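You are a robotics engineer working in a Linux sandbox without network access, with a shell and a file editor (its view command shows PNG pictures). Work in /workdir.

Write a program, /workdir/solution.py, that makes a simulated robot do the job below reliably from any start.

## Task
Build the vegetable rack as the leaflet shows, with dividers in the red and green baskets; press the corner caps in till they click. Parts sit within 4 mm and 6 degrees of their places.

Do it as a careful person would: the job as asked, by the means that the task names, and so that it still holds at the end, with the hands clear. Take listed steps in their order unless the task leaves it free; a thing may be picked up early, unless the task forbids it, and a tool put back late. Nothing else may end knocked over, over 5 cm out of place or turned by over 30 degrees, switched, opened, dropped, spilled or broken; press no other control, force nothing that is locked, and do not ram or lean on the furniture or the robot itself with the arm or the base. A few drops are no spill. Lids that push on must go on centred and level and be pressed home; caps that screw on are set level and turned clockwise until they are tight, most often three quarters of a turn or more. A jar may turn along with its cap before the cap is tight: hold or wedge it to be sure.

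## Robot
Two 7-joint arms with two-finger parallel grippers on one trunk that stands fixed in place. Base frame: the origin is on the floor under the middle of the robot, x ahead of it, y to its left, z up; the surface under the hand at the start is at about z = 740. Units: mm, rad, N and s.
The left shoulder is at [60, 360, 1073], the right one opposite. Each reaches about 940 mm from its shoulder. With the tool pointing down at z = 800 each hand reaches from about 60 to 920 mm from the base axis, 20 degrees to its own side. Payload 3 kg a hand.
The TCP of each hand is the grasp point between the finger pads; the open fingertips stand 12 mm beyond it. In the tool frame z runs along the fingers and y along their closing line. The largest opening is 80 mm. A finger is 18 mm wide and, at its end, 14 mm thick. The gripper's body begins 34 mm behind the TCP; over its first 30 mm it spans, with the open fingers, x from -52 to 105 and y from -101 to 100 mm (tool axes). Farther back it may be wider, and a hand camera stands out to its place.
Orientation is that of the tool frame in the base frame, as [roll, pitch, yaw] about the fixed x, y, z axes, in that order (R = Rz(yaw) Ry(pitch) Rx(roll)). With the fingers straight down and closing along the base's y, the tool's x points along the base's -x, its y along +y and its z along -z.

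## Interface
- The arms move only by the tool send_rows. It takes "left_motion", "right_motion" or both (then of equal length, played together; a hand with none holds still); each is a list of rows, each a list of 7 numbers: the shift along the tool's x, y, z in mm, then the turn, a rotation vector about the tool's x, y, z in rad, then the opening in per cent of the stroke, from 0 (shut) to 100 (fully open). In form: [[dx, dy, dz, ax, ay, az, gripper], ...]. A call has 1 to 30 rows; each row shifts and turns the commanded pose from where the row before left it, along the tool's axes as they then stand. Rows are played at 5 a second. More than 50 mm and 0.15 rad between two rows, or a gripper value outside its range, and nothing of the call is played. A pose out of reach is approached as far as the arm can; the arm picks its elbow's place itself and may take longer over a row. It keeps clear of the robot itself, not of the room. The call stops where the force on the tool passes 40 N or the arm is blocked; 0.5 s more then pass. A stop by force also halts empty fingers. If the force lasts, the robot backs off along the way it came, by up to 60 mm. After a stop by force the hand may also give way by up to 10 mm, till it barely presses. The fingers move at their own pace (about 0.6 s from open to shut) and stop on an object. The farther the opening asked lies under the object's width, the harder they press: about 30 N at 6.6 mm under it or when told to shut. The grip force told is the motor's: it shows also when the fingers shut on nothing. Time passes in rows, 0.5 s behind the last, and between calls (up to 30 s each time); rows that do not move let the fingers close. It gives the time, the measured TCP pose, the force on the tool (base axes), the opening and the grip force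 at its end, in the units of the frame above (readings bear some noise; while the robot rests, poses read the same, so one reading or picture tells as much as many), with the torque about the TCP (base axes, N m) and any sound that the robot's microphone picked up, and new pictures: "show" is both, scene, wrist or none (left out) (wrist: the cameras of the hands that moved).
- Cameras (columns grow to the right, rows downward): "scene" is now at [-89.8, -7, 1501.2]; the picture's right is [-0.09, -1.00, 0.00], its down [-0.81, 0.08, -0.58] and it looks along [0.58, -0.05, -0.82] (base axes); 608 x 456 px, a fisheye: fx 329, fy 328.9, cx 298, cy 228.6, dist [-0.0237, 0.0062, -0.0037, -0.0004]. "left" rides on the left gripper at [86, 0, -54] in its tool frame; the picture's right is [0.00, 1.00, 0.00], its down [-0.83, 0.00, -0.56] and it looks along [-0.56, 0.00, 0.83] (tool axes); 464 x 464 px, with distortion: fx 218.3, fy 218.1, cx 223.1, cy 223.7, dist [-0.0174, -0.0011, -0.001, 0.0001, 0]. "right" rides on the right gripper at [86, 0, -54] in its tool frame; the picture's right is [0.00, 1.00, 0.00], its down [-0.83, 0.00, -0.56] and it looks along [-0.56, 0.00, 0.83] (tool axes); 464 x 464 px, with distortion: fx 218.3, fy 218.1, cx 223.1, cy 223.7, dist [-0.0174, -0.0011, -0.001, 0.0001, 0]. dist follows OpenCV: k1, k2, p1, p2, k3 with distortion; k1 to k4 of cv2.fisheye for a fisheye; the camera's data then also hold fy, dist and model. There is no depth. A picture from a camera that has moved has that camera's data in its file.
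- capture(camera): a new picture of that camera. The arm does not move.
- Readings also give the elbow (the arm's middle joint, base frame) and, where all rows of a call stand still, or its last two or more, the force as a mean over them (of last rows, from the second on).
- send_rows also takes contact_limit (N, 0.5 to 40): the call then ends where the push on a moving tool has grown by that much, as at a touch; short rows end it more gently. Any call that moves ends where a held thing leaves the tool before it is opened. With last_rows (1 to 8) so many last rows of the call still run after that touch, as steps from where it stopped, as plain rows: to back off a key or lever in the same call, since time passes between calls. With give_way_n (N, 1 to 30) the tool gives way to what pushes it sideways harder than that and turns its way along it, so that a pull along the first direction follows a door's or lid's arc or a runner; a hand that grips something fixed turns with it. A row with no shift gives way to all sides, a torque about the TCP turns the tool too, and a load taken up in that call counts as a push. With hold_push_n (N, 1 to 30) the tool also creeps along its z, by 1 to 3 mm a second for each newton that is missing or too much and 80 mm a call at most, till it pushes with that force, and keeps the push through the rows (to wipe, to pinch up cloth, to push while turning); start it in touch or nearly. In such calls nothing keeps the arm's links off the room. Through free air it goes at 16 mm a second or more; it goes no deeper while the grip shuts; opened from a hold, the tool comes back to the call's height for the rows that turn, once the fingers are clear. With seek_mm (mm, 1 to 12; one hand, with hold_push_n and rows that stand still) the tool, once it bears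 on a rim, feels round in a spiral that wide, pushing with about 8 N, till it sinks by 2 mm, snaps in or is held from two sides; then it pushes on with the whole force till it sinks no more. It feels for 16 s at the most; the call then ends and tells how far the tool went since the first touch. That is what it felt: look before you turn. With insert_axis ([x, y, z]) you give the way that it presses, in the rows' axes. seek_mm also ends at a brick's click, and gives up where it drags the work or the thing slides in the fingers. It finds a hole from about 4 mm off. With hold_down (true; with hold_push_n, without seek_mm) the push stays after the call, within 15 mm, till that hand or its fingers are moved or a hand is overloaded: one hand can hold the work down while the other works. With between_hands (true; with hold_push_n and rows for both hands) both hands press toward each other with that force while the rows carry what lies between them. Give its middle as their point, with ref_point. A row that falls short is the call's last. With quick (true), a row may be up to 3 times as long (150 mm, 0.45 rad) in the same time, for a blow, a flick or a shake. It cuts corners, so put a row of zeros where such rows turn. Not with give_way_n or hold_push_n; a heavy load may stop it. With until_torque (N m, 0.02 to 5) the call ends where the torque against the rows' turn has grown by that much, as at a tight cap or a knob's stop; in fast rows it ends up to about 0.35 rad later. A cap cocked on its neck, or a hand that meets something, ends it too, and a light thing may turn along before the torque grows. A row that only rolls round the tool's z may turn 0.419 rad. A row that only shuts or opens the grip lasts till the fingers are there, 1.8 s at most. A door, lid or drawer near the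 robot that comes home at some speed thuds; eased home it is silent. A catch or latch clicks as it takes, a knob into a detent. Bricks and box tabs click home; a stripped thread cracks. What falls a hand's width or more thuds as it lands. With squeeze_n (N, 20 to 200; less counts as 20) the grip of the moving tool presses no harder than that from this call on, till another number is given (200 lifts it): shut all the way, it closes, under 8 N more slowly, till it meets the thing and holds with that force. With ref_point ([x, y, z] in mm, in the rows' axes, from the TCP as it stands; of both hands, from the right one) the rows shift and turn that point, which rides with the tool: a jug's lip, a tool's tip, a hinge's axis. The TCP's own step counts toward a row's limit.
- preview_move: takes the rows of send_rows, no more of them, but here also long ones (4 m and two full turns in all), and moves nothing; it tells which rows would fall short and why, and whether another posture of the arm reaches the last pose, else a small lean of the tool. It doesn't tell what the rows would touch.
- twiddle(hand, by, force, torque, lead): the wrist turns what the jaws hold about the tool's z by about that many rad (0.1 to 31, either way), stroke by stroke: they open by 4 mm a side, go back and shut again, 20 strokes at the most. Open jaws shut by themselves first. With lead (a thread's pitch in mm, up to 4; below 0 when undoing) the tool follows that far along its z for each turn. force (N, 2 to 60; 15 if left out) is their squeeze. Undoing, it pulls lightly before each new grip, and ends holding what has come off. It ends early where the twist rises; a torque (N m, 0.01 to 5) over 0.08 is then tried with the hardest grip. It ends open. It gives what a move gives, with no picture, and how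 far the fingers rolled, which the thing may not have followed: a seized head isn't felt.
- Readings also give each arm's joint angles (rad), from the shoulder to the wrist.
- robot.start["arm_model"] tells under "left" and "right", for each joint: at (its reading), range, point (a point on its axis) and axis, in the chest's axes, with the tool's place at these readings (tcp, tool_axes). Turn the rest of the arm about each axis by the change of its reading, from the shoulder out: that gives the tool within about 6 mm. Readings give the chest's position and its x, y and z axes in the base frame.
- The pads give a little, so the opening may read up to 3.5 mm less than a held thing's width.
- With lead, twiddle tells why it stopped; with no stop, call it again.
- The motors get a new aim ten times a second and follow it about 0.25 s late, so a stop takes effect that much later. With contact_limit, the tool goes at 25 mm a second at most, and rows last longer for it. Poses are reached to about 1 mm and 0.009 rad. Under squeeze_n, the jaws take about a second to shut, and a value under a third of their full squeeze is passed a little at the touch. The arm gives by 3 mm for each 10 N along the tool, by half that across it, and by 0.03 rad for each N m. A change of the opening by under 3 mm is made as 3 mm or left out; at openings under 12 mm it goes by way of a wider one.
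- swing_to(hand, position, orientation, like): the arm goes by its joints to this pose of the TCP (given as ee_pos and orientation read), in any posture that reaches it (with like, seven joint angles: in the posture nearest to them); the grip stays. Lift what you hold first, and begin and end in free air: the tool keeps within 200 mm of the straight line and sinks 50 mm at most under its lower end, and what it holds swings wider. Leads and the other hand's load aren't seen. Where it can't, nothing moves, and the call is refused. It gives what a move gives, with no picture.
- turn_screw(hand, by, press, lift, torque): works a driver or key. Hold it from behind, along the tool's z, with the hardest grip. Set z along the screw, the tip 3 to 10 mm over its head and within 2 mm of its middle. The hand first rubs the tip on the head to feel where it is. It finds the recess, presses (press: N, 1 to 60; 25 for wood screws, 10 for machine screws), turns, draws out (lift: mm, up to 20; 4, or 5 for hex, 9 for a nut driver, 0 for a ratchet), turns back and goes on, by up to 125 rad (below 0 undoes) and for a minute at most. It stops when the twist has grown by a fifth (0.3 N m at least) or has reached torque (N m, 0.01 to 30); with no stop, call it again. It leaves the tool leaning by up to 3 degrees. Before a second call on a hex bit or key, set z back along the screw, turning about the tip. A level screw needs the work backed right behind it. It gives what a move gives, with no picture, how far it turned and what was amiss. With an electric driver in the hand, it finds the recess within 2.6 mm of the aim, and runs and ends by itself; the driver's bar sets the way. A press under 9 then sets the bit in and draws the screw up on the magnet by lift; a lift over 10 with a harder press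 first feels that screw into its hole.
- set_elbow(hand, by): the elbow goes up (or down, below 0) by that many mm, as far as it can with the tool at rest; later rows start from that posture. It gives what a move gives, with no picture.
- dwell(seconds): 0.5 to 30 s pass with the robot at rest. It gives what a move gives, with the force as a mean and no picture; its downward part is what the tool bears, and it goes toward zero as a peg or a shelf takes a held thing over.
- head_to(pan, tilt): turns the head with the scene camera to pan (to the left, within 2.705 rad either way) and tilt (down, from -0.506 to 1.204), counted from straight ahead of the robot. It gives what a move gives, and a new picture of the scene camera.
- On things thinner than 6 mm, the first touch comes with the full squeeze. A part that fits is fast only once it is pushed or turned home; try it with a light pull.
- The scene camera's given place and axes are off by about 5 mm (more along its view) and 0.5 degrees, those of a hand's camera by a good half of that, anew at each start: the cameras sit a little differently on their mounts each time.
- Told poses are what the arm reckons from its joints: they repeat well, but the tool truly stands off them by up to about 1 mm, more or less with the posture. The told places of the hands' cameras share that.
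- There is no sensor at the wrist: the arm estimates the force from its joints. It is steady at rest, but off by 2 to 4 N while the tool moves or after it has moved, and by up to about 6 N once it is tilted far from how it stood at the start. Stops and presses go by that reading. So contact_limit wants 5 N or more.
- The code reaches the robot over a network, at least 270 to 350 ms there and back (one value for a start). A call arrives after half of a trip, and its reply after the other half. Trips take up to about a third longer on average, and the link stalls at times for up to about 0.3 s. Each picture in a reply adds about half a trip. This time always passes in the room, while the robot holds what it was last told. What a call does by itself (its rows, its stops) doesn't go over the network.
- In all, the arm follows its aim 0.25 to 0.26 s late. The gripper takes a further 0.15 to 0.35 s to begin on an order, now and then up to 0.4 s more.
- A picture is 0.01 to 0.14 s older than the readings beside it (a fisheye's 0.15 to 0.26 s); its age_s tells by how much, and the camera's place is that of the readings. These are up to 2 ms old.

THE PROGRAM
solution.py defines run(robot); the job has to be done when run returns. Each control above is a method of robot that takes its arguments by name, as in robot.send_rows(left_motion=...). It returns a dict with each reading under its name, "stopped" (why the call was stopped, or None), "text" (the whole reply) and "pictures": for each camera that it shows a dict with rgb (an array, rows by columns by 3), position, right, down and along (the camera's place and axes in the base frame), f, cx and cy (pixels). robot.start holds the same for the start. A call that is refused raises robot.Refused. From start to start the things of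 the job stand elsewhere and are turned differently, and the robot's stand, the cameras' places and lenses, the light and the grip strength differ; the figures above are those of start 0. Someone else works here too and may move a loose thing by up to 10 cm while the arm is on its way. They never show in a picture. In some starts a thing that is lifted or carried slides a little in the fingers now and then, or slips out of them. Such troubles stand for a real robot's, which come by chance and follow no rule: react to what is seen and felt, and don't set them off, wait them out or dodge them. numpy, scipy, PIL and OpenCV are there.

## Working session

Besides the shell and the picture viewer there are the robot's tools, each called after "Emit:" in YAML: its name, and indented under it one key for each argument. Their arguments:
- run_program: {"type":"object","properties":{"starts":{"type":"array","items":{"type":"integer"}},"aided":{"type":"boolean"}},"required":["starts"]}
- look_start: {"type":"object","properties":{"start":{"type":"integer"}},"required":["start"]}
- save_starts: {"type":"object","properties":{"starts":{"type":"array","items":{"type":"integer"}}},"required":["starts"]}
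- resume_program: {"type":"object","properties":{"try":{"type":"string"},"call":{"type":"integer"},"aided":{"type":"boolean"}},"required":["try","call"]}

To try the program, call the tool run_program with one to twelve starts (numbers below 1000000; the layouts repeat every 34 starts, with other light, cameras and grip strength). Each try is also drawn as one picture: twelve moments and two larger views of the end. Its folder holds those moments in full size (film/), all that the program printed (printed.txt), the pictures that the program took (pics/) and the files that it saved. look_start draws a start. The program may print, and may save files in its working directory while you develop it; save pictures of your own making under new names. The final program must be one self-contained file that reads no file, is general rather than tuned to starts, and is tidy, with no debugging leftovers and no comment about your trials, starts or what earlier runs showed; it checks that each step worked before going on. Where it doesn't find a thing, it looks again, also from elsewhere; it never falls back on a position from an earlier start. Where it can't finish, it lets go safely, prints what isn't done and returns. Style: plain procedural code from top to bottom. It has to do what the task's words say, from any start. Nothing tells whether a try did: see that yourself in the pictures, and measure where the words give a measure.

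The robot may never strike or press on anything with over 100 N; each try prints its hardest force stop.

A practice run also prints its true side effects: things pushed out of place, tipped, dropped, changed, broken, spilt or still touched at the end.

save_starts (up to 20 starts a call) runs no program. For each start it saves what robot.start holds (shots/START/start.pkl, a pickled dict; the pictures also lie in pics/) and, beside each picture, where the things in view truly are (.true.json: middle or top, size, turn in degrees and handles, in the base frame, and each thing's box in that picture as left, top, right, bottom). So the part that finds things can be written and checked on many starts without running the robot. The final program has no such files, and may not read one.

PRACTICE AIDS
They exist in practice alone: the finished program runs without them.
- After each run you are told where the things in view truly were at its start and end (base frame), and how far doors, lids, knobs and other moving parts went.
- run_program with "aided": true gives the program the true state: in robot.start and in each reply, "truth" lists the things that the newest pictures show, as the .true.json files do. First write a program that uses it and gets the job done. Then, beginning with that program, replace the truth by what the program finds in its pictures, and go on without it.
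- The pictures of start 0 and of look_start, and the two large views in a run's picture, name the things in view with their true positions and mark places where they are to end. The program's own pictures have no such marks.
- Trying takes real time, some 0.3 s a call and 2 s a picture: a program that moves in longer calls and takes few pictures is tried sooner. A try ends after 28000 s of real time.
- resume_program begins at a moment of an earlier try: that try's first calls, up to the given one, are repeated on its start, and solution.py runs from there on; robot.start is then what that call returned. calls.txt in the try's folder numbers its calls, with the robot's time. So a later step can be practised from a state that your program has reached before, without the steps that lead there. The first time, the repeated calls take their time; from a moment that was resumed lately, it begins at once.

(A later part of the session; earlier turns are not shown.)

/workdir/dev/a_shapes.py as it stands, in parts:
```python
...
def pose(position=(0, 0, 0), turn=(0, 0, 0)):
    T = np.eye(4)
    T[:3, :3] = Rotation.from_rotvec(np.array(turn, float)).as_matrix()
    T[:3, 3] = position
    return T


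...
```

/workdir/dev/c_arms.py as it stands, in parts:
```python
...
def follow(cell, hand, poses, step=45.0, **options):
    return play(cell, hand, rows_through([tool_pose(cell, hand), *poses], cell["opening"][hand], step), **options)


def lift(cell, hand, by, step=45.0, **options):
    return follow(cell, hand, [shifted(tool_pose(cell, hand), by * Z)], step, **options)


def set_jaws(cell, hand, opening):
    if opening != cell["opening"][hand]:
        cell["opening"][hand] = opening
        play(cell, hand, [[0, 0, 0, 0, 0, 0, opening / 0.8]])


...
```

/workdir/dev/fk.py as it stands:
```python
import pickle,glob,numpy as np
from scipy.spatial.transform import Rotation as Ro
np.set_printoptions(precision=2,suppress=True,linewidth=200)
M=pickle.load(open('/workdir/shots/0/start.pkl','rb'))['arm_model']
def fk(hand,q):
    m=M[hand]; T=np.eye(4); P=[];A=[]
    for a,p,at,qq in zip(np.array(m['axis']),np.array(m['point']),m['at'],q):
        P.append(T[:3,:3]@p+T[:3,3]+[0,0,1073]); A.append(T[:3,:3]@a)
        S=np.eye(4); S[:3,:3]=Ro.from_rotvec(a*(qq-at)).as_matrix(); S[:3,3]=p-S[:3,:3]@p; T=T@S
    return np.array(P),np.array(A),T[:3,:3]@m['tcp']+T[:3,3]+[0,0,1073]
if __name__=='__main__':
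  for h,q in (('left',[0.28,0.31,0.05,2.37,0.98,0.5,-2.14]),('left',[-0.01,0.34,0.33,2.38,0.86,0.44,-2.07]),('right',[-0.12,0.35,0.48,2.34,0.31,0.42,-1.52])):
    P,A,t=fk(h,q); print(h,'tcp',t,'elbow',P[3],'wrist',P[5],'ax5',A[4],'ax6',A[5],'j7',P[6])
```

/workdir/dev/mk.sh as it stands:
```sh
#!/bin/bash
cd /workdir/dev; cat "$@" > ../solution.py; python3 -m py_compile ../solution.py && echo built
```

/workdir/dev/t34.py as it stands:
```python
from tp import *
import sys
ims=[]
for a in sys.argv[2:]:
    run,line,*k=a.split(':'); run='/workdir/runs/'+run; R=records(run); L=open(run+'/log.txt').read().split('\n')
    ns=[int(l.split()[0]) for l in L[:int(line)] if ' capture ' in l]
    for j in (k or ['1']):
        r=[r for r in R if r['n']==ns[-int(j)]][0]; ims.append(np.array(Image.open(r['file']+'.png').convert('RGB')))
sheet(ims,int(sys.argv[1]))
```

View /workdir/v/a.png

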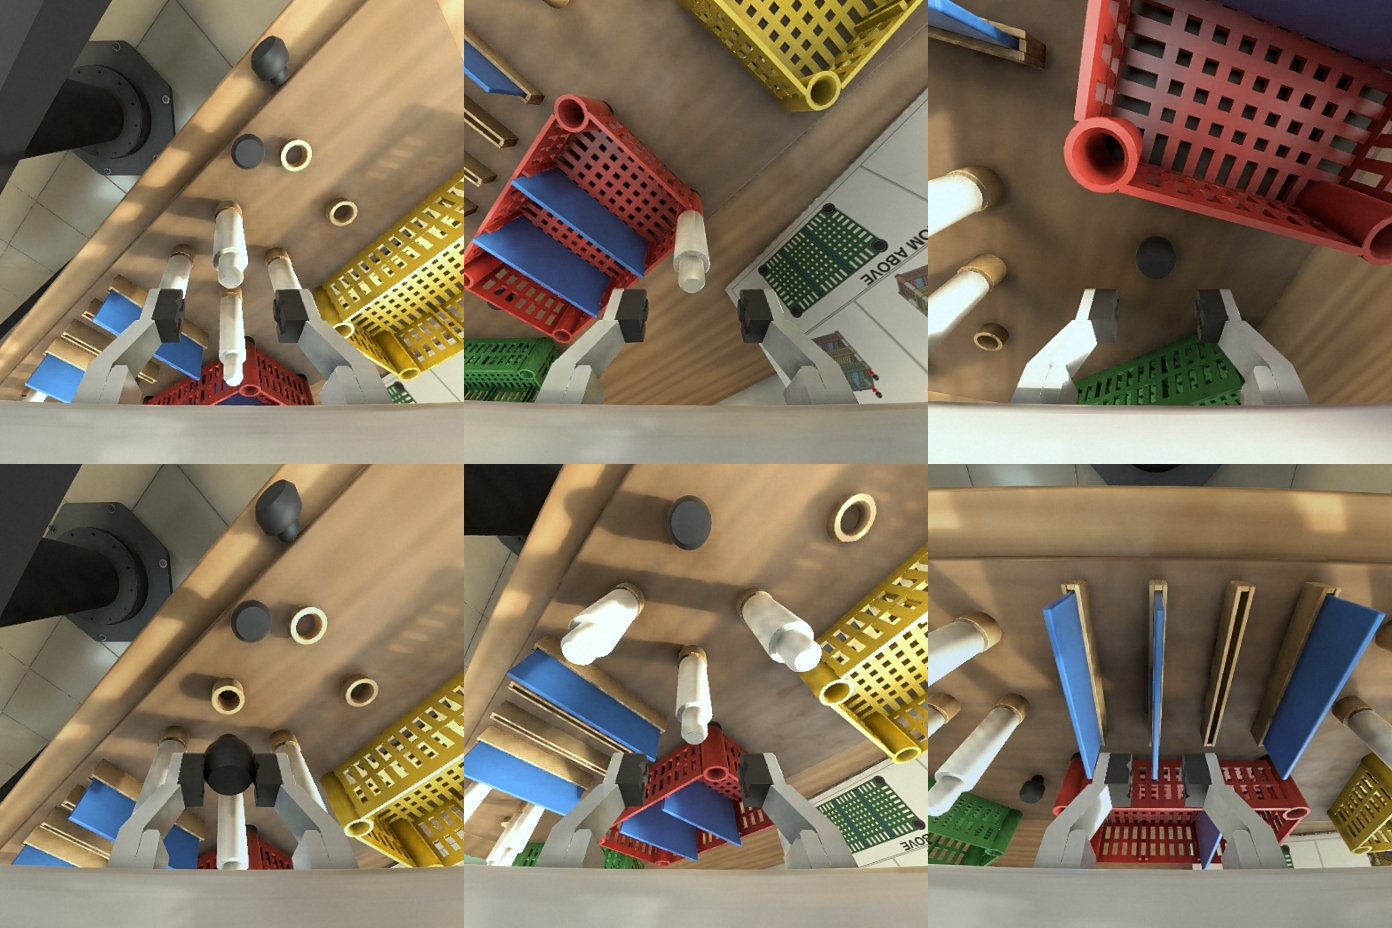

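```bash
cd /workdir/dev; sed -n 88,112p ../runs/028_start224/calls.txt | cut -c1-200; cat y_res.py; sed -n 146,176p ../runs/028_start224/log.txt | grep "^[0-9]* [lrs]" | cut -c1-180
```

```text
88 238.1 s send_rows
89 242.8 s send_rows
90 243.1 s capture
91 244.9 s send_rows
92 247.4 s send_rows
93 248.7 s send_rows
94 250.1 s send_rows
95 255.4 s preview_move
96 255.7 s preview_move
97 257.8 s send_rows
98 258.2 s capture
99 261.7 s send_rows
100 263.7 s send_rows
101 266.3 s send_rows
102 266.7 s capture
103 268.7 s send_rows
104 271.5 s send_rows
105 272.9 s send_rows
106 274.2 s send_rows
107 274.5 s capture
108 286.3 s send_rows
109 286.7 s preview_move
110 287.1 s preview_move
111 292.0 s send_rows
112 292.4 s capture


# ======== development only: resume at the caps ========
_CASES = {"025_start158": ((338, -123), [((353, 175), (463, 22))], (256, -112)),
          "025_start162": ((497, 85), [((367, -450), (579, -179)), ((282, 29), (463, 27))], (250, 185))}
_tool_over, _lift = tool_over, lift
_SHORT = [False]
def tool_over(plan, height): return _tool_over(plan, 4 if height == -9 and _SHORT[0] else height)
def lift(cell, hand, by, step=45.0, **o):
    if _SHORT[0] and o.get("contact_limit") == 18: _SHORT[0] = False; return False
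    return _lift(cell, hand, by, step, **o)
def run(robot):
    import pickle
    name = min(_CASES, key=lambda k: min(np.hypot(*np.subtract(robot.start[h + "_ee_pos"][:2], _CASES[k][0])) for h in SIDES))
    spot, done, lost = _CASES[name]
    S = pickle.load(open(f"/workdir/runs/{name}/survey.pkl", "rb"))
    _pickle.dump(S, open("survey.pkl", "wb"))
    cell = dict(S, robot=robot, reading=robot.start, clicks=0, busy=None, waiting=None, allowance=0, fixtures=S["fixtures"].astype(np.float32),
                opening=dict.fromkeys(SIDES, 80), failed={hand: [] for hand in SIDES})
    for kind, carrier in STEPS[:6]:
        for p, s in zip(loose(cell, kind), seats_on(parts_of(cell, carrier)[0], kind)): p["pose"] = seat_pose(s); p["fitted"] = True
    seats = seats_on(parts_of(cell, "green")[0], "cap")
    near = lambda xy: min(loose(cell, "cap"), key=lambda p: np.hypot(*(p["pose"][:2, 3] - xy)))
    for a, b in done:
        p, s = near(a), min(seats, key=lambda s: np.hypot(*(seat_pose(s)[:2, 3] - b)))
        p["pose"], p["fitted"], s["filled"] = seat_pose(s), True, True
    find_again(cell, near(lost), np.array([*spot, 760.0]))
    while seats := [s for s in seats if not s["filled"]]:
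        _SHORT[0] = len(seats) == 1
        persist(fit_one, cell, "cap", seats, False)
    print("done", cell["clicks"])
    for hand in SIDES: park(cell, hand)
100 l 1  t 263.7 [435.2, 170.0, 818.5] [-3.14, -0.002, 2.353] F [1.2, 0.2, -1.3] w 21.2 q [-1.63 -0.35  2.23  2.6   0.74  0.42 -0.85]
101 l 7  t 266.3 [512.4, 122.3, 923.8] [3.142, 0.001, 2.358] F [-0.7, 0.4, -0.1] w 21.2 q [-1.47 -0.3   1.96  2.33  0.43  0.73 -0.6 ]
103 l 3  t 268.7 [513.0, 122.7, 888.1] [3.14, 0.001, 2.358] F [0.2, 1.9, -1.3] w 21.2 q [-1.58 -0.4   2.09  2.33  0.56  0.68 -0.69]
104 l 10 8 t 271.5 [512.6, 123.0, 858.5] [-3.138, 0.003, 2.351] F [-1.1, -0.6, 0.1] w 21.2 q [-1.67 -0.46  2.19  2.33  0.66  0.64 -0.77] stopped in row 10 (left hand): the force on
105 l 1  t 272.9 [512.7, 123.0, 858.5] [-3.138, 0.003, 2.351] F [-0.9, -0.6, 0.1] w 44.2 q [-1.67 -0.46  2.19  2.33  0.66  0.64 -0.77]
106 l 2  t 274.2 [513.1, 122.8, 908.6] [-3.138, 0.005, 2.351] F [0.5, -2.3, -2.4] w 44.2 q [-1.51 -0.35  2.01  2.33  0.5   0.71 -0.67]
108 l 21  t 286.3 [330.1, 669.2, 1151.8] [3.14, -0.004, -2.64] F [-0.2, 1.0, 0.0] w 44.2 q [-1.55 -0.57  0.57  2.32  0.3   1.32 -0.63]
111 r 19  t 292.0 [435.5, -130.0, 874.3] [-3.14, -0.002, -2.094] F [0.5, 1.6, 0.8] w 44.0 q [ 0.25  0.06  0.29  2.6  -0.04  0.48 -0.46]
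113 r 12 9 t 295.9 [436.3, -130.4, 819.1] [-3.14, 0.0, -2.096] F [-0.3, 1.5, 1.7] w 44.0 q [ 0.28  0.23  0.24  2.59 -0.17  0.33 -0.37]
114 r 1  t 298.1 [436.0, -130.6, 819.2] [3.14, 0.005, -2.095] F [0.9, 2.3, -0.3] w 21.0 q [ 0.27  0.23  0.25  2.59 -0.16  0.33 -0.39]
115 r 7  t 300.4 [512.5, -82.3, 922.5] [-3.14, 0.0, -2.103] F [0.6, 1.5, -0.4] w 21.0 q [ 0.24  0.17  0.3   2.28 -0.08  0.7  -0.43]
117 r 3  t 302.7 [512.4, -83.2, 889.4] [-3.136, 0.012, -2.094] F [0.3, 0.7, 1.6] w 21.0 q [ 0.25  0.24  0.29  2.3  -0.12  0.6  -0.41]
118 r 10 8 t 305.6 [512.2, -82.9, 859.3] [-3.135, 0.009, -2.096] F [1.2, 1.3, 1.2] w 21.0 q [ 0.27  0.31  0.27  2.3  -0.16  0.54 -0.38] stopped in row 10 (right hand): the force on
119 r 1  t 307.1 [512.2, -83.0, 859.3] [-3.135, 0.009, -2.096] F [1.2, 1.2, 0.6] w 44.0 q [ 0.27  0.31  0.27  2.3  -0.16  0.54 -0.38]
120 r 2  t 308.4 [512.6, -83.2, 909.0] [-3.135, 0.009, -2.096] F [1.0, 1.2, 0.2] w 44.0 q [ 0.24  0.2   0.3   2.29 -0.1   0.65 -0.43]
```

```bash
cd /workdir/dev; cat > y_tmp.py <<'E'

def run(robot):
    cell = dict(robot=robot, reading=robot.start, clicks=0, opening=dict(left=0, right=80))
    def show(tag):
        r = robot.capture(camera="scene")
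        print(tag, cell["reading"]["time"], cell["reading"]["left_ee_pos"], [t["centre"] for t in r.get("truth", []) if "cap" in t["name"]], [l for l in (cell["reading"]["text"] + r["text"]).split("\n") if "heard" in l])
    def P(p, e):
        T = pose(p); T[:3, :3] = Rotation.from_euler("xyz", e).as_matrix(); return T
    show("start")
    follow(cell, "left", [P([366.2, 235.5, 807.6], [-3.14, -0.12, 2.358])], 15.0); show("above")
    follow(cell, "left", [P([366.2, 235.1, 775], [-3.14, -0.12, 2.358])], 4.0, contact_limit=8); show("down")
    set_jaws(cell, "left", 37); show("open")
    lift(cell, "left", 50); show("up")
    cell["opening"]["left"] = 44
    follow(cell, "left", [P([365.6, 236.1, 920], [-3.14, -0.12, 2.358]), P([435.4, 168.8, 920], [-3.14, 0, 2.353]), P([435.4, 168.8, 874.3], [-3.14, 0, 2.353])]); show("next")
    follow(cell, "left", [P([435.2, 170.1, 818.3], [-3.14, 0, 2.353])], 5.0); show("at post")
    set_jaws(cell, "left", 0)
    lift(cell, "left", 120); show("lifted")
E
./mk.sh a_shapes.py b_vision.py c_arms.py y_tmp.py
```

```text
built
```

Emit:
resume_program:
  try: "028_start224"
  call: 90
  aided: true

```text
start 224: the program ran to its end; ended at 263 s after 16 calls; force stops 0; side effects: vrack post0 is still touched; picture: runs/029_start224/film.png
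truly, at the start (base frame, mm): yellow rack basket middle [554.0, 350.0, 777.0], turned 98.0 degrees; green rack basket middle [611.0, -319.0, 777.0], turned 48.0 degrees; rack post middle [435.0, 170.0, 800.0], turned -90.0 degrees; rack post middle [435.0, 235.0, 800.0], turned -90.0 degrees; rack post middle [365.0, 170.0, 800.0], turned -90.0 degrees; rack post middle [365.0, 235.0, 800.0], turned -90.0 degrees; rack post middle [435.0, -130.0, 800.0], turned -90.0 degrees; rack post middle [435.0, -195.0, 800.0], turned -90.0 degrees; rack post middle [365.0, -130.0, 800.0], turned -90.0 degrees; rack post middle [365.0, -195.0, 800.0], turned -90.0 degrees; basket divider middle [400.0, 95.0, 780.0], turned -90.0 degrees; basket divider middle [400.0, 45.0, 780.0], turned -90.0 degrees; basket divider middle [400.0, -5.0, 780.0], turned -90.0 degrees; basket divider middle [400.0, -55.0, 780.0], turned -90.0 degrees; corner cap middle [334.0, 285.0, 765.0], turned 159.0 degrees; corner cap middle [305.0, 338.0, 751.0], turned -54.0 degrees
truly, at the end (base frame, mm): yellow rack basket middle [554.0, 350.0, 777.0], turned 98.0 degrees; green rack basket middle [611.0, -319.0, 777.0], turned 48.0 degrees; rack post middle [434.0, 170.0, 920.0], turned -90.0 degrees; rack post middle [435.0, 235.0, 800.0], turned -90.0 degrees; rack post middle [365.0, 170.0, 800.0], turned -90.0 degrees; rack post middle [435.0, -130.0, 800.0], turned -90.0 degrees; rack post middle [435.0, -195.0, 800.0], turned -90.0 degrees; rack post middle [365.0, -130.0, 800.0], turned -90.0 degrees; rack post middle [365.0, -195.0, 800.0], turned -90.0 degrees; basket divider middle [400.0, 95.0, 780.0], turned -90.0 degrees; basket divider middle [571.0, 56.0, 792.0], turned -90.0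 degrees; basket divider middle [570.0, -16.0, 792.0], turned -90.0 degrees; basket divider middle [400.0, -55.0, 780.0], turned -90.0 degrees; corner cap middle [334.0, 285.0, 765.0], turned 159.0 degrees; corner cap middle [305.0, 338.0, 751.0], turned -54.0 degrees; corner cap middle [365.0, 235.0, 769.0], turned 63.0 degrees
start 243.1 [365.3, 234.1, 842.4] [[334.0, 285.0, 765.0], [305.0, 338.0, 751.0]] []
above 245.2 [366.7, 235.5, 807.3] [[334.0, 285.0, 765.0], [305.0, 338.0, 751.0]] []
down 248.2 [366.0, 234.7, 784.1] [[334.0, 285.0, 765.0], [305.0, 338.0, 751.0]] []
open 250.1 [366.0, 234.7, 784.1] [[334.0, 285.0, 765.0], [305.0, 338.0, 751.0]] []
up 252.0 [365.9, 234.7, 834.0] [[334.0, 285.0, 765.0], [305.0, 338.0, 751.0]] []
next 254.9 [435.6, 169.5, 874.6] [[334.0, 285.0, 765.0], [305.0, 338.0, 751.0], [365.0, 235.0, 769.0]] []
at post 258.7 [435.3, 169.4, 817.9] [[334.0, 285.0, 765.0], [305.0, 338.0, 751.0], [365.0, 235.0, 769.0]] []
lifted 262.9 [435.3, 169.9, 937.4] [[334.0, 285.0, 765.0], [305.0, 338.0, 751.0], [365.0, 235.0, 769.0]] []
```

```bash
cd /workdir/dev; cat > y_tmp.py <<'E'

def run(robot):
    for k in range(2):
        r = robot.capture(camera="scene")
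        print([t["centre"] for t in r.get("truth", []) if "cap" in t["name"]], [l for l in r["text"].split("\n") if "heard" in l])
        robot.dwell(seconds=3)
E
./mk.sh y_tmp.py; python3 t34.py 3 028_start224:157:1:2 028_start224:162 028_start224:175:1:2 028_start224:196; grep -n "capture" ../runs/028_start224/log.txt | sed -n 36,46p
```

```text
built
178:125 capture right taken
183:129 capture right taken
191:134 capture right taken
196:139 capture left taken
201:143 capture left taken
208:148 capture left taken
212:152 capture left taken
217:156 capture left taken
225:161 capture left taken
229:165 capture left taken
234:169 capture left taken
```

Emit:
resume_program:
  try: "028_start224"
  call: 108
  aided: true

```text
start 224: the program ran to its end; ended at 295 s after 4 calls; force stops 0; side effects: vrack cap0 on the floor; picture: runs/030_start224/film.png
truly, at the start (base frame, mm): yellow rack basket middle [554.0, 350.0, 777.0], turned 98.0 degrees; green rack basket middle [611.0, -319.0, 777.0], turned 48.0 degrees; rack post middle [435.0, 170.0, 800.0], turned -90.0 degrees; rack post middle [435.0, 235.0, 800.0], turned -90.0 degrees; rack post middle [365.0, 170.0, 800.0], turned -90.0 degrees; rack post middle [365.0, 235.0, 800.0], turned -90.0 degrees; rack post middle [435.0, -130.0, 800.0], turned -90.0 degrees; rack post middle [435.0, -195.0, 800.0], turned -90.0 degrees; rack post middle [365.0, -130.0, 800.0], turned -90.0 degrees; rack post middle [365.0, -195.0, 800.0], turned -90.0 degrees; basket divider middle [400.0, 95.0, 780.0], turned -90.0 degrees; basket divider middle [400.0, 45.0, 780.0], turned -90.0 degrees; basket divider middle [400.0, -5.0, 780.0], turned -90.0 degrees; basket divider middle [400.0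, -55.0, 780.0], turned -90.0 degrees; corner cap middle [334.0, 285.0, 765.0], turned 159.0 degrees; corner cap middle [305.0, 338.0, 751.0], turned -54.0 degrees
truly, at the end (base frame, mm): yellow rack basket middle [554.0, 350.0, 777.0], turned 98.0 degrees; green rack basket middle [611.0, -319.0, 777.0], turned 48.0 degrees; rack post middle [513.0, 123.0, 840.0], turned -90.0 degrees; rack post middle [435.0, 235.0, 800.0], turned -90.0 degrees; rack post middle [365.0, 170.0, 800.0], turned -90.0 degrees; rack post middle [629.0, 123.0, 840.0], turned -90.0 degrees; rack post middle [435.0, -130.0, 800.0], turned -90.0 degrees; rack post middle [435.0, -195.0, 800.0], turned -90.0 degrees; rack post middle [365.0, -130.0, 800.0], turned -90.0 degrees; rack post middle [365.0, -195.0, 800.0], turned -90.0 degrees; basket divider middle [400.0, 95.0, 780.0], turned -90.0 degrees; basket divider middle [571.0, 56.0, 792.0], turned -90.0 degrees; basket divider middle [570.0, -16.0, 792.0], turned -90.0 degrees; basket divider middle [400.0, -55.0, 780.0], turned -90.0 degrees; corner cap middle [71.0, 482.0, 11.0], turned 31.0 degrees; corner cap middle [305.0, 338.0, 751.0], turned -54.0 degrees
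[[71.0, 482.0, 11.0], [305.0, 338.0, 751.0]] []
[[71.0, 482.0, 11.0], [305.0, 338.0, 751.0]] []
```

Emit:
resume_program:
  try: "028_start224"
  call: 98
  aided: true

```text
start 224: the program ran to its end; ended at 267 s after 4 calls; force stops 0; side effects: vrack cap0 on the floor; picture: runs/031_start224/film.png
truly, at the start (base frame, mm): yellow rack basket middle [554.0, 350.0, 777.0], turned 98.0 degrees; green rack basket middle [611.0, -319.0, 777.0], turned 48.0 degrees; rack post middle [435.0, 170.0, 800.0], turned -90.0 degrees; rack post middle [435.0, 235.0, 800.0], turned -90.0 degrees; rack post middle [365.0, 170.0, 800.0], turned -90.0 degrees; rack post middle [365.0, 235.0, 800.0], turned -90.0 degrees; rack post middle [435.0, -130.0, 800.0], turned -90.0 degrees; rack post middle [435.0, -195.0, 800.0], turned -90.0 degrees; rack post middle [365.0, -130.0, 800.0], turned -90.0 degrees; rack post middle [365.0, -195.0, 800.0], turned -90.0 degrees; basket divider middle [400.0, 95.0, 780.0], turned -90.0 degrees; basket divider middle [400.0, 45.0, 780.0], turned -90.0 degrees; basket divider middle [400.0, -5.0, 780.0], turned -90.0 degrees; basket divider middle [400.0, -55.0, 780.0], turned -90.0 degrees; corner cap middle [334.0, 285.0, 765.0], turned 159.0 degrees; corner cap middle [305.0, 338.0, 751.0], turned -54.0 degrees
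truly, at the end (base frame, mm): yellow rack basket middle [554.0, 350.0, 777.0], turned 98.0 degrees; green rack basket middle [611.0, -319.0, 777.0], turned 48.0 degrees; rack post middle [435.0, 170.0, 800.0], turned -90.0 degrees; rack post middle [435.0, 235.0, 800.0], turned -90.0 degrees; rack post middle [365.0, 170.0, 800.0], turned -90.0 degrees; rack post middle [629.0, 123.0, 840.0], turned -90.0 degrees; rack post middle [435.0, -130.0, 800.0], turned -90.0 degrees; rack post middle [435.0, -195.0, 800.0], turned -90.0 degrees; rack post middle [365.0, -130.0, 800.0], turned -90.0 degrees; rack post middle [365.0, -195.0, 800.0], turned -90.0 degrees; basket divider middle [400.0, 95.0, 780.0], turned -90.0 degrees; basket divider middle [571.0, 56.0, 792.0], turned -90.0 degrees; basket divider middle [570.0, -16.0, 792.0], turned -90.0 degrees; basket divider middle [400.0, -55.0, 780.0], turned -90.0 degrees; corner cap middle [305.0, 338.0, 751.0], turned -54.0 degrees; corner cap middle [366.0, 235.0, 769.0], turned 62.0 degrees
[[305.0, 338.0, 751.0], [366.0, 235.0, 769.0]] []
[[305.0, 338.0, 751.0], [366.0, 235.0, 769.0]] []
```

Emit:
resume_program:
  try: "028_start224"
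  call: 107
  aided: true

```text
start 224: the program ran to its end; ended at 283 s after 4 calls; force stops 0; side effects: vrack cap0 on the floor; picture: runs/032_start224/film.png
truly, at the start (base frame, mm): yellow rack basket middle [554.0, 350.0, 777.0], turned 98.0 degrees; green rack basket middle [611.0, -319.0, 777.0], turned 48.0 degrees; rack post middle [435.0, 170.0, 800.0], turned -90.0 degrees; rack post middle [435.0, 235.0, 800.0], turned -90.0 degrees; rack post middle [365.0, 170.0, 800.0], turned -90.0 degrees; rack post middle [365.0, 235.0, 800.0], turned -90.0 degrees; rack post middle [435.0, -130.0, 800.0], turned -90.0 degrees; rack post middle [435.0, -195.0, 800.0], turned -90.0 degrees; rack post middle [365.0, -130.0, 800.0], turned -90.0 degrees; rack post middle [365.0, -195.0, 800.0], turned -90.0 degrees; basket divider middle [400.0, 95.0, 780.0], turned -90.0 degrees; basket divider middle [400.0, 45.0, 780.0], turned -90.0 degrees; basket divider middle [400.0, -5.0, 780.0], turned -90.0 degrees; basket divider middle [400.0, -55.0, 780.0], turned -90.0 degrees; corner cap middle [334.0, 285.0, 765.0], turned 159.0 degrees; corner cap middle [305.0, 338.0, 751.0], turned -54.0 degrees
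truly, at the end (base frame, mm): yellow rack basket middle [554.0, 350.0, 777.0], turned 98.0 degrees; green rack basket middle [611.0, -319.0, 777.0], turned 48.0 degrees; rack post middle [513.0, 123.0, 840.0], turned -90.0 degrees; rack post middle [435.0, 235.0, 800.0], turned -90.0 degrees; rack post middle [365.0, 170.0, 800.0], turned -90.0 degrees; rack post middle [629.0, 123.0, 840.0], turned -90.0 degrees; rack post middle [435.0, -130.0, 800.0], turned -90.0 degrees; rack post middle [435.0, -195.0, 800.0], turned -90.0 degrees; rack post middle [365.0, -130.0, 800.0], turned -90.0 degrees; rack post middle [365.0, -195.0, 800.0], turned -90.0 degrees; basket divider middle [400.0, 95.0, 780.0], turned -90.0 degrees; basket divider middle [571.0, 56.0, 792.0], turned -90.0 degrees; basket divider middle [570.0, -16.0, 792.0], turned -90.0 degrees; basket divider middle [400.0, -55.0, 780.0], turned -90.0 degrees; corner cap middle [305.0, 338.0, 751.0], turned -54.0 degrees; corner cap middle [366.0, 235.0, 769.0], turned 62.0 degrees
[[305.0, 338.0, 751.0], [366.0, 235.0, 769.0]] []
[[305.0, 338.0, 751.0], [366.0, 235.0, 769.0]] []
```

```bash
cd /workdir/dev; cat > y_tmp.py <<'E'

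def run(robot):
    for k in range(3):
        r = robot.capture(camera="scene")
        print([(t["centre"], t["tilt"]) for t in r.get("truth", []) if "cap" in t["name"]], [l for l in r["text"].split("\n") if "heard" in l])
    print(robot.dwell(seconds=8)["time"])
    r = robot.capture(camera="scene")
    print([(t["centre"], t["tilt"]) for t in r.get("truth", []) if "cap" in t["name"]])
E
./mk.sh y_tmp.py
```

```text
built
```

Emit:
resume_program:
  try: "028_start224"
  call: 94
  aided: true

```text
start 224: the program ran to its end; ended at 261 s after 5 calls; force stops 0; side effects: vrack cap0 on the floor; picture: runs/033_start224/film.png
truly, at the start (base frame, mm): yellow rack basket middle [554.0, 350.0, 777.0], turned 98.0 degrees; green rack basket middle [611.0, -319.0, 777.0], turned 48.0 degrees; rack post middle [435.0, 170.0, 800.0], turned -90.0 degrees; rack post middle [435.0, 235.0, 800.0], turned -90.0 degrees; rack post middle [365.0, 170.0, 800.0], turned -90.0 degrees; rack post middle [365.0, 235.0, 800.0], turned -90.0 degrees; rack post middle [435.0, -130.0, 800.0], turned -90.0 degrees; rack post middle [435.0, -195.0, 800.0], turned -90.0 degrees; rack post middle [365.0, -130.0, 800.0], turned -90.0 degrees; rack post middle [365.0, -195.0, 800.0], turned -90.0 degrees; basket divider middle [400.0, 95.0, 780.0], turned -90.0 degrees; basket divider middle [400.0, 45.0, 780.0], turned -90.0 degrees; basket divider middle [400.0, -5.0, 780.0], turned -90.0 degrees; basket divider middle [400.0, -55.0, 780.0], turned -90.0 degrees; corner cap middle [334.0, 285.0, 765.0], turned 159.0 degrees; corner cap middle [305.0, 338.0, 751.0], turned -54.0 degrees
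truly, at the end (base frame, mm): yellow rack basket middle [554.0, 350.0, 777.0], turned 98.0 degrees; green rack basket middle [611.0, -319.0, 777.0], turned 48.0 degrees; rack post middle [435.0, 170.0, 800.0], turned -90.0 degrees; rack post middle [435.0, 235.0, 800.0], turned -90.0 degrees; rack post middle [365.0, 170.0, 800.0], turned -90.0 degrees; rack post middle [629.0, 123.0, 840.0], turned -90.0 degrees; rack post middle [435.0, -130.0, 800.0], turned -90.0 degrees; rack post middle [435.0, -195.0, 800.0], turned -90.0 degrees; rack post middle [365.0, -130.0, 800.0], turned -90.0 degrees; rack post middle [365.0, -195.0, 800.0], turned -90.0 degrees; basket divider middle [400.0, 95.0, 780.0], turned -90.0 degrees; basket divider middle [571.0, 56.0, 792.0], turned -90.0 degrees; basket divider middle [570.0, -16.0, 792.0], turned -90.0 degrees; basket divider middle [400.0, -55.0, 780.0], turned -90.0 degrees; corner cap middle [71.0, 482.0, 11.0], turned 31.0 degrees; corner cap middle [305.0, 338.0, 751.0], turned -54.0 degrees
[([295.0, 387.0, 755.0], 41), ([305.0, 338.0, 751.0], 62)] []
[([271.0, 422.0, 738.0], 17), ([305.0, 338.0, 751.0], 62)] []
[([143.0, 450.0, 105.0], 2), ([305.0, 338.0, 751.0], 62)] []
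260.4
[([71.0, 482.0, 11.0], 61), ([305.0, 338.0, 751.0], 62)]
```

Emit:
resume_program:
  try: "028_start224"
  call: 92
  aided: true

```text
start 224: the program ran to its end; ended at 259 s after 5 calls; force stops 0; side effects: vrack cap2 is still touched; picture: runs/034_start224/film.png
truly, at the start (base frame, mm): yellow rack basket middle [554.0, 350.0, 777.0], turned 98.0 degrees; green rack basket middle [611.0, -319.0, 777.0], turned 48.0 degrees; rack post middle [435.0, 170.0, 800.0], turned -90.0 degrees; rack post middle [435.0, 235.0, 800.0], turned -90.0 degrees; rack post middle [365.0, 170.0, 800.0], turned -90.0 degrees; rack post middle [365.0, 235.0, 800.0], turned -90.0 degrees; rack post middle [435.0, -130.0, 800.0], turned -90.0 degrees; rack post middle [435.0, -195.0, 800.0], turned -90.0 degrees; rack post middle [365.0, -130.0, 800.0], turned -90.0 degrees; rack post middle [365.0, -195.0, 800.0], turned -90.0 degrees; basket divider middle [400.0, 95.0, 780.0], turned -90.0 degrees; basket divider middle [400.0, 45.0, 780.0], turned -90.0 degrees; basket divider middle [400.0, -5.0, 780.0], turned -90.0 degrees; basket divider middle [400.0, -55.0, 780.0], turned -90.0 degrees; corner cap middle [334.0, 285.0, 765.0], turned 159.0 degrees; corner cap middle [305.0, 338.0, 751.0], turned -54.0 degrees
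truly, at the end (base frame, mm): yellow rack basket middle [554.0, 350.0, 777.0], turned 98.0 degrees; green rack basket middle [611.0, -319.0, 777.0], turned 48.0 degrees; rack post middle [435.0, 170.0, 800.0], turned -90.0 degrees; rack post middle [435.0, 235.0, 800.0], turned -90.0 degrees; rack post middle [365.0, 170.0, 800.0], turned -90.0 degrees; rack post middle [629.0, 123.0, 840.0], turned -90.0 degrees; rack post middle [435.0, -130.0, 800.0], turned -90.0 degrees; rack post middle [435.0, -195.0, 800.0], turned -90.0 degrees; rack post middle [365.0, -130.0, 800.0], turned -90.0 degrees; rack post middle [365.0, -195.0, 800.0], turned -90.0 degrees; basket divider middle [400.0, 95.0, 780.0], turned -90.0 degrees; basket divider middle [571.0, 56.0, 792.0], turned -90.0 degrees; basket divider middle [570.0, -16.0, 792.0], turned -90.0 degrees; basket divider middle [400.0, -55.0, 780.0], turned -90.0 degrees; corner cap middle [334.0, 285.0, 765.0], turned 159.0 degrees; corner cap middle [305.0, 338.0, 751.0], turned -54.0 degrees
[([334.0, 285.0, 765.0], 0), ([305.0, 338.0, 751.0], 62)] []
[([334.0, 285.0, 765.0], 0), ([305.0, 338.0, 751.0], 62)] []
[([334.0, 285.0, 765.0], 0), ([305.0, 338.0, 751.0], 62)] []
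257.8
[([334.0, 285.0, 765.0], 0), ([305.0, 338.0, 751.0], 62)]
```

Emit:
resume_program:
  try: "028_start224"
  call: 93
  aided: true

```text
start 224: the program ran to its end; ended at 260 s after 5 calls; force stops 0; side effects: none; picture: runs/035_start224/film.png
truly, at the start (base frame, mm): yellow rack basket middle [554.0, 350.0, 777.0], turned 98.0 degrees; green rack basket middle [611.0, -319.0, 777.0], turned 48.0 degrees; rack post middle [435.0, 170.0, 800.0], turned -90.0 degrees; rack post middle [435.0, 235.0, 800.0], turned -90.0 degrees; rack post middle [365.0, 170.0, 800.0], turned -90.0 degrees; rack post middle [365.0, 235.0, 800.0], turned -90.0 degrees; rack post middle [435.0, -130.0, 800.0], turned -90.0 degrees; rack post middle [435.0, -195.0, 800.0], turned -90.0 degrees; rack post middle [365.0, -130.0, 800.0], turned -90.0 degrees; rack post middle [365.0, -195.0, 800.0], turned -90.0 degrees; basket divider middle [400.0, 95.0, 780.0], turned -90.0 degrees; basket divider middle [400.0, 45.0, 780.0], turned -90.0 degrees; basket divider middle [400.0, -5.0, 780.0], turned -90.0 degrees; basket divider middle [400.0, -55.0, 780.0], turned -90.0 degrees; corner cap middle [334.0, 285.0, 765.0], turned 159.0 degrees; corner cap middle [305.0, 338.0, 751.0], turned -54.0 degrees
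truly, at the end (base frame, mm): yellow rack basket middle [554.0, 350.0, 777.0], turned 98.0 degrees; green rack basket middle [611.0, -319.0, 777.0], turned 48.0 degrees; rack post middle [435.0, 170.0, 800.0], turned -90.0 degrees; rack post middle [435.0, 235.0, 800.0], turned -90.0 degrees; rack post middle [365.0, 170.0, 800.0], turned -90.0 degrees; rack post middle [629.0, 123.0, 840.0], turned -90.0 degrees; rack post middle [435.0, -130.0, 800.0], turned -90.0 degrees; rack post middle [435.0, -195.0, 800.0], turned -90.0 degrees; rack post middle [365.0, -130.0, 800.0], turned -90.0 degrees; rack post middle [365.0, -195.0, 800.0], turned -90.0 degrees; basket divider middle [400.0, 95.0, 780.0], turned -90.0 degrees; basket divider middle [571.0, 56.0, 792.0], turned -90.0 degrees; basket divider middle [570.0, -16.0, 792.0], turned -90.0 degrees; basket divider middle [400.0, -55.0, 780.0], turned -90.0 degrees; corner cap middle [334.0, 285.0, 765.0], turned 159.0 degrees; corner cap middle [305.0, 338.0, 751.0], turned -54.0 degrees
[([334.0, 285.0, 765.0], 0), ([305.0, 338.0, 751.0], 62)] []
[([334.0, 285.0, 765.0], 0), ([305.0, 338.0, 751.0], 62)] []
[([334.0, 285.0, 765.0], 0), ([305.0, 338.0, 751.0], 62)] []
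259.1
[([334.0, 285.0, 765.0], 0), ([305.0, 338.0, 751.0], 62)]
```

```bash
cd /workdir/dev; cat > y_tmp.py <<'E'

def run(robot):
    cell = dict(robot=robot, reading=robot.start, clicks=0, opening=dict(left=37, right=80))
    for k in range(4):
        lift(cell, "left", 12.5 if k else 25)
        r = robot.capture(camera="scene")
        print(cell["reading"]["time"], cell["reading"]["left_ee_pos"], cell["reading"]["left_joint angles"], cell["reading"]["left_elbow"], [(t["centre"], t["tilt"]) for t in r.get("truth", []) if "cap" in t["name"]])
E
./mk.sh a_shapes.py b_vision.py c_arms.py y_tmp.py; python3 - <<'E'
from fk import *
a=np.array([-1.76,-0.29,2.35,2.81,0.63,0.31,-0.81]); b=np.array([-0.98,-0.23,1.52,2.85,0.44,0.46,-0.68])
for s in np.linspace(0,1,6):
    P,A,t=fk('left',a+(b-a)*s); print(t,P[3],P[5],A[5])
E
```

```text
built
[363.63 235.87 783.18] [ 145.21  227.69 1359.18] [294.72 214.92 996.24] [-0.02  1.    0.09]
[367.43 237.45 794.94] [ 131.95  229.89 1363.79] [ 296.29  217.09 1007.33] [0.01 1.   0.1 ]
[369.81 237.75 806.5 ] [ 119.55  234.23 1368.46] [ 297.23  219.03 1018.55] [0.04 0.99 0.1 ]
[370.61 237.11 817.37] [ 108.36  240.49 1373.07] [ 297.55  220.91 1029.46] [0.07 0.99 0.1 ]
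[369.76 235.88 827.14] [  98.66  248.39 1377.48] [ 297.33  222.89 1039.67] [0.09 0.99 0.09]
[367.25 234.38 835.48] [  90.67  257.6  1381.6 ] [ 296.68  225.06 1048.83] [0.12 0.99 0.08]
```

Emit:
resume_program:
  try: "028_start224"
  call: 93
  aided: true

```text
start 224: the program ran to its end; ended at 256 s after 8 calls; force stops 0; side effects: vrack cap0 on the floor; picture: runs/036_start224/film.png
truly, at the start (base frame, mm): yellow rack basket middle [554.0, 350.0, 777.0], turned 98.0 degrees; green rack basket middle [611.0, -319.0, 777.0], turned 48.0 degrees; rack post middle [435.0, 170.0, 800.0], turned -90.0 degrees; rack post middle [435.0, 235.0, 800.0], turned -90.0 degrees; rack post middle [365.0, 170.0, 800.0], turned -90.0 degrees; rack post middle [365.0, 235.0, 800.0], turned -90.0 degrees; rack post middle [435.0, -130.0, 800.0], turned -90.0 degrees; rack post middle [435.0, -195.0, 800.0], turned -90.0 degrees; rack post middle [365.0, -130.0, 800.0], turned -90.0 degrees; rack post middle [365.0, -195.0, 800.0], turned -90.0 degrees; basket divider middle [400.0, 95.0, 780.0], turned -90.0 degrees; basket divider middle [400.0, 45.0, 780.0], turned -90.0 degrees; basket divider middle [400.0, -5.0, 780.0], turned -90.0 degrees; basket divider middle [400.0, -55.0, 780.0], turned -90.0 degrees; corner cap middle [334.0, 285.0, 765.0], turned 159.0 degrees; corner cap middle [305.0, 338.0, 751.0], turned -54.0 degrees
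truly, at the end (base frame, mm): yellow rack basket middle [554.0, 350.0, 777.0], turned 98.0 degrees; green rack basket middle [611.0, -319.0, 777.0], turned 48.0 degrees; rack post middle [435.0, 170.0, 800.0], turned -90.0 degrees; rack post middle [435.0, 235.0, 800.0], turned -90.0 degrees; rack post middle [365.0, 170.0, 800.0], turned -90.0 degrees; rack post middle [629.0, 123.0, 840.0], turned -90.0 degrees; rack post middle [435.0, -130.0, 800.0], turned -90.0 degrees; rack post middle [435.0, -195.0, 800.0], turned -90.0 degrees; rack post middle [365.0, -130.0, 800.0], turned -90.0 degrees; rack post middle [365.0, -195.0, 800.0], turned -90.0 degrees; basket divider middle [400.0, 95.0, 780.0], turned -90.0 degrees; basket divider middle [571.0, 56.0, 792.0], turned -90.0 degrees; basket divider middle [570.0, -16.0, 792.0], turned -90.0 degrees; basket divider middle [400.0, -55.0, 780.0], turned -90.0 degrees; corner cap middle [788.0, 1779.0, 12.0], turned 53.0 degrees; corner cap middle [305.0, 338.0, 751.0], turned -54.0 degrees
249.8 [365.3, 235.1, 808.7] [-1.525, -0.183, 2.053, 2.847, 0.387, 0.354, -0.642] [129.2, 261.0, 1377.0] [([328.0, 359.0, 765.0], 86), ([305.0, 338.0, 751.0], 62)]
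251.4 [365.6, 234.9, 821.5] [-1.312, -0.117, 1.791, 2.861, 0.209, 0.379, -0.52] [124.0, 285.8, 1385.0] [([400.0, 1031.0, 14.0], 179), ([305.0, 338.0, 751.0], 62)]
253.3 [365.8, 234.9, 834.3] [-0.955, -0.173, 1.461, 2.859, 0.304, 0.443, -0.581] [100.9, 275.9, 1386.0] [([628.0, 1569.0, 13.0], 90), ([305.0, 338.0, 751.0], 62)]
254.9 [365.7, 235.4, 846.6] [-0.787, -0.236, 1.312, 2.857, 0.394, 0.503, -0.648] [78.9, 266.1, 1385.1] [([787.0, 1778.0, 12.0], 90), ([305.0, 338.0, 751.0], 62)]
```

```bash
cd /workdir/dev; cat > y_tmp.py <<'E'

def run(robot):
    for k in range(9):
        r = robot.send_rows(left_motion=[[0, 0, -3.5, 0, 0, 0, 37 / .8]], show="scene")
        print(r["time"], r["left_ee_pos"], [(t["centre"], t["tilt"]) for t in r.get("truth", []) if "cap" in t["name"]][:1])
E
./mk.sh y_tmp.py
```

```text
built
```

Emit:
resume_program:
  try: "028_start224"
  call: 93
  aided: true

```text
start 224: the program ran to its end; ended at 260 s after 9 calls; force stops 0; side effects: none; picture: runs/037_start224/film.png
truly, at the start (base frame, mm): yellow rack basket middle [554.0, 350.0, 777.0], turned 98.0 degrees; green rack basket middle [611.0, -319.0, 777.0], turned 48.0 degrees; rack post middle [435.0, 170.0, 800.0], turned -90.0 degrees; rack post middle [435.0, 235.0, 800.0], turned -90.0 degrees; rack post middle [365.0, 170.0, 800.0], turned -90.0 degrees; rack post middle [365.0, 235.0, 800.0], turned -90.0 degrees; rack post middle [435.0, -130.0, 800.0], turned -90.0 degrees; rack post middle [435.0, -195.0, 800.0], turned -90.0 degrees; rack post middle [365.0, -130.0, 800.0], turned -90.0 degrees; rack post middle [365.0, -195.0, 800.0], turned -90.0 degrees; basket divider middle [400.0, 95.0, 780.0], turned -90.0 degrees; basket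 divider middle [400.0, 45.0, 780.0], turned -90.0 degrees; basket divider middle [400.0, -5.0, 780.0], turned -90.0 degrees; basket divider middle [400.0, -55.0, 780.0], turned -90.0 degrees; corner cap middle [334.0, 285.0, 765.0], turned 159.0 degrees; corner cap middle [305.0, 338.0, 751.0], turned -54.0 degrees
truly, at the end (base frame, mm): yellow rack basket middle [554.0, 350.0, 777.0], turned 98.0 degrees; green rack basket middle [611.0, -319.0, 777.0], turned 48.0 degrees; rack post middle [435.0, 170.0, 800.0], turned -90.0 degrees; rack post middle [435.0, 235.0, 800.0], turned -90.0 degrees; rack post middle [365.0, 170.0, 800.0], turned -90.0 degrees; rack post middle [629.0, 123.0, 840.0], turned -90.0 degrees; rack post middle [435.0, -130.0, 800.0], turned -90.0 degrees; rack post middle [435.0, -195.0, 800.0], turned -90.0 degrees; rack post middle [365.0, -130.0, 800.0], turned -90.0 degrees; rack post middle [365.0, -195.0, 800.0], turned -90.0 degrees; basket divider middle [400.0, 95.0, 780.0], turned -90.0 degrees; basket divider middle [571.0, 56.0, 792.0], turned -90.0 degrees; basket divider middle [570.0, -16.0, 792.0], turned -90.0 degrees; basket divider middle [400.0, -55.0, 780.0], turned -90.0 degrees; corner cap middle [334.0, 285.0, 765.0], turned 159.0 degrees; corner cap middle [305.0, 338.0, 751.0], turned -54.0 degrees
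249.7 [366.2, 235.0, 787.1] [([334.0, 285.0, 765.0], 0)]
250.9 [366.2, 235.3, 790.8] [([334.0, 285.0, 765.0], 0)]
252.1 [366.3, 234.3, 794.4] [([334.0, 285.0, 765.0], 0)]
253.3 [366.3, 234.2, 797.8] [([334.0, 285.0, 765.0], 0)]
254.5 [367.2, 234.1, 801.7] [([334.0, 285.0, 765.0], 0)]
255.7 [367.3, 233.7, 804.8] [([334.0, 285.0, 765.0], 0)]
256.9 [367.0, 233.3, 807.8] [([334.0, 285.0, 765.0], 0)]
258.1 [367.7, 233.2, 811.3] [([334.0, 285.0, 765.0], 0)]
259.3 [367.9, 232.6, 814.8] [([334.0, 285.0, 765.0], 0)]
```

```bash
cd /workdir/runs; grep -l "wasn't seen where" */log.txt; grep -c "left the tool" */log.txt | grep -v ":0" | tr '\n' ' '; echo; grep -l "leant" */log.txt; ls -d 0[12]*_start* | wc -l
```

```text
017_start92/log.txt
017_start96/log.txt
017_start97/log.txt
018_start113/log.txt
019_start116/log.txt
019_start168/log.txt
020_start136/log.txt
021_start140/log.txt
024_start146/log.txt
025_start159/log.txt
028_start224/log.txt
008_start10/log.txt:1 012_start48/log.txt:2 012_start52/log.txt:2 012_start54/log.txt:2 014_start48/log.txt:4 017_start111/log.txt:2 017_start96/log.txt:1 018_start108/log.txt:2 018_start124/log.txt:4 019_start168/log.txt:4 020_start128/log.txt:2 022_start141/log.txt:2 024_start148/log.txt:2 024_start151/log.txt:2 024_start202/log.txt:2 025_start158/log.txt:2 028_start214/log.txt:6 028_start220/log.txt:2 
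014_start50/log.txt
024_start152/log.txt
028_start220/log.txt
104
```

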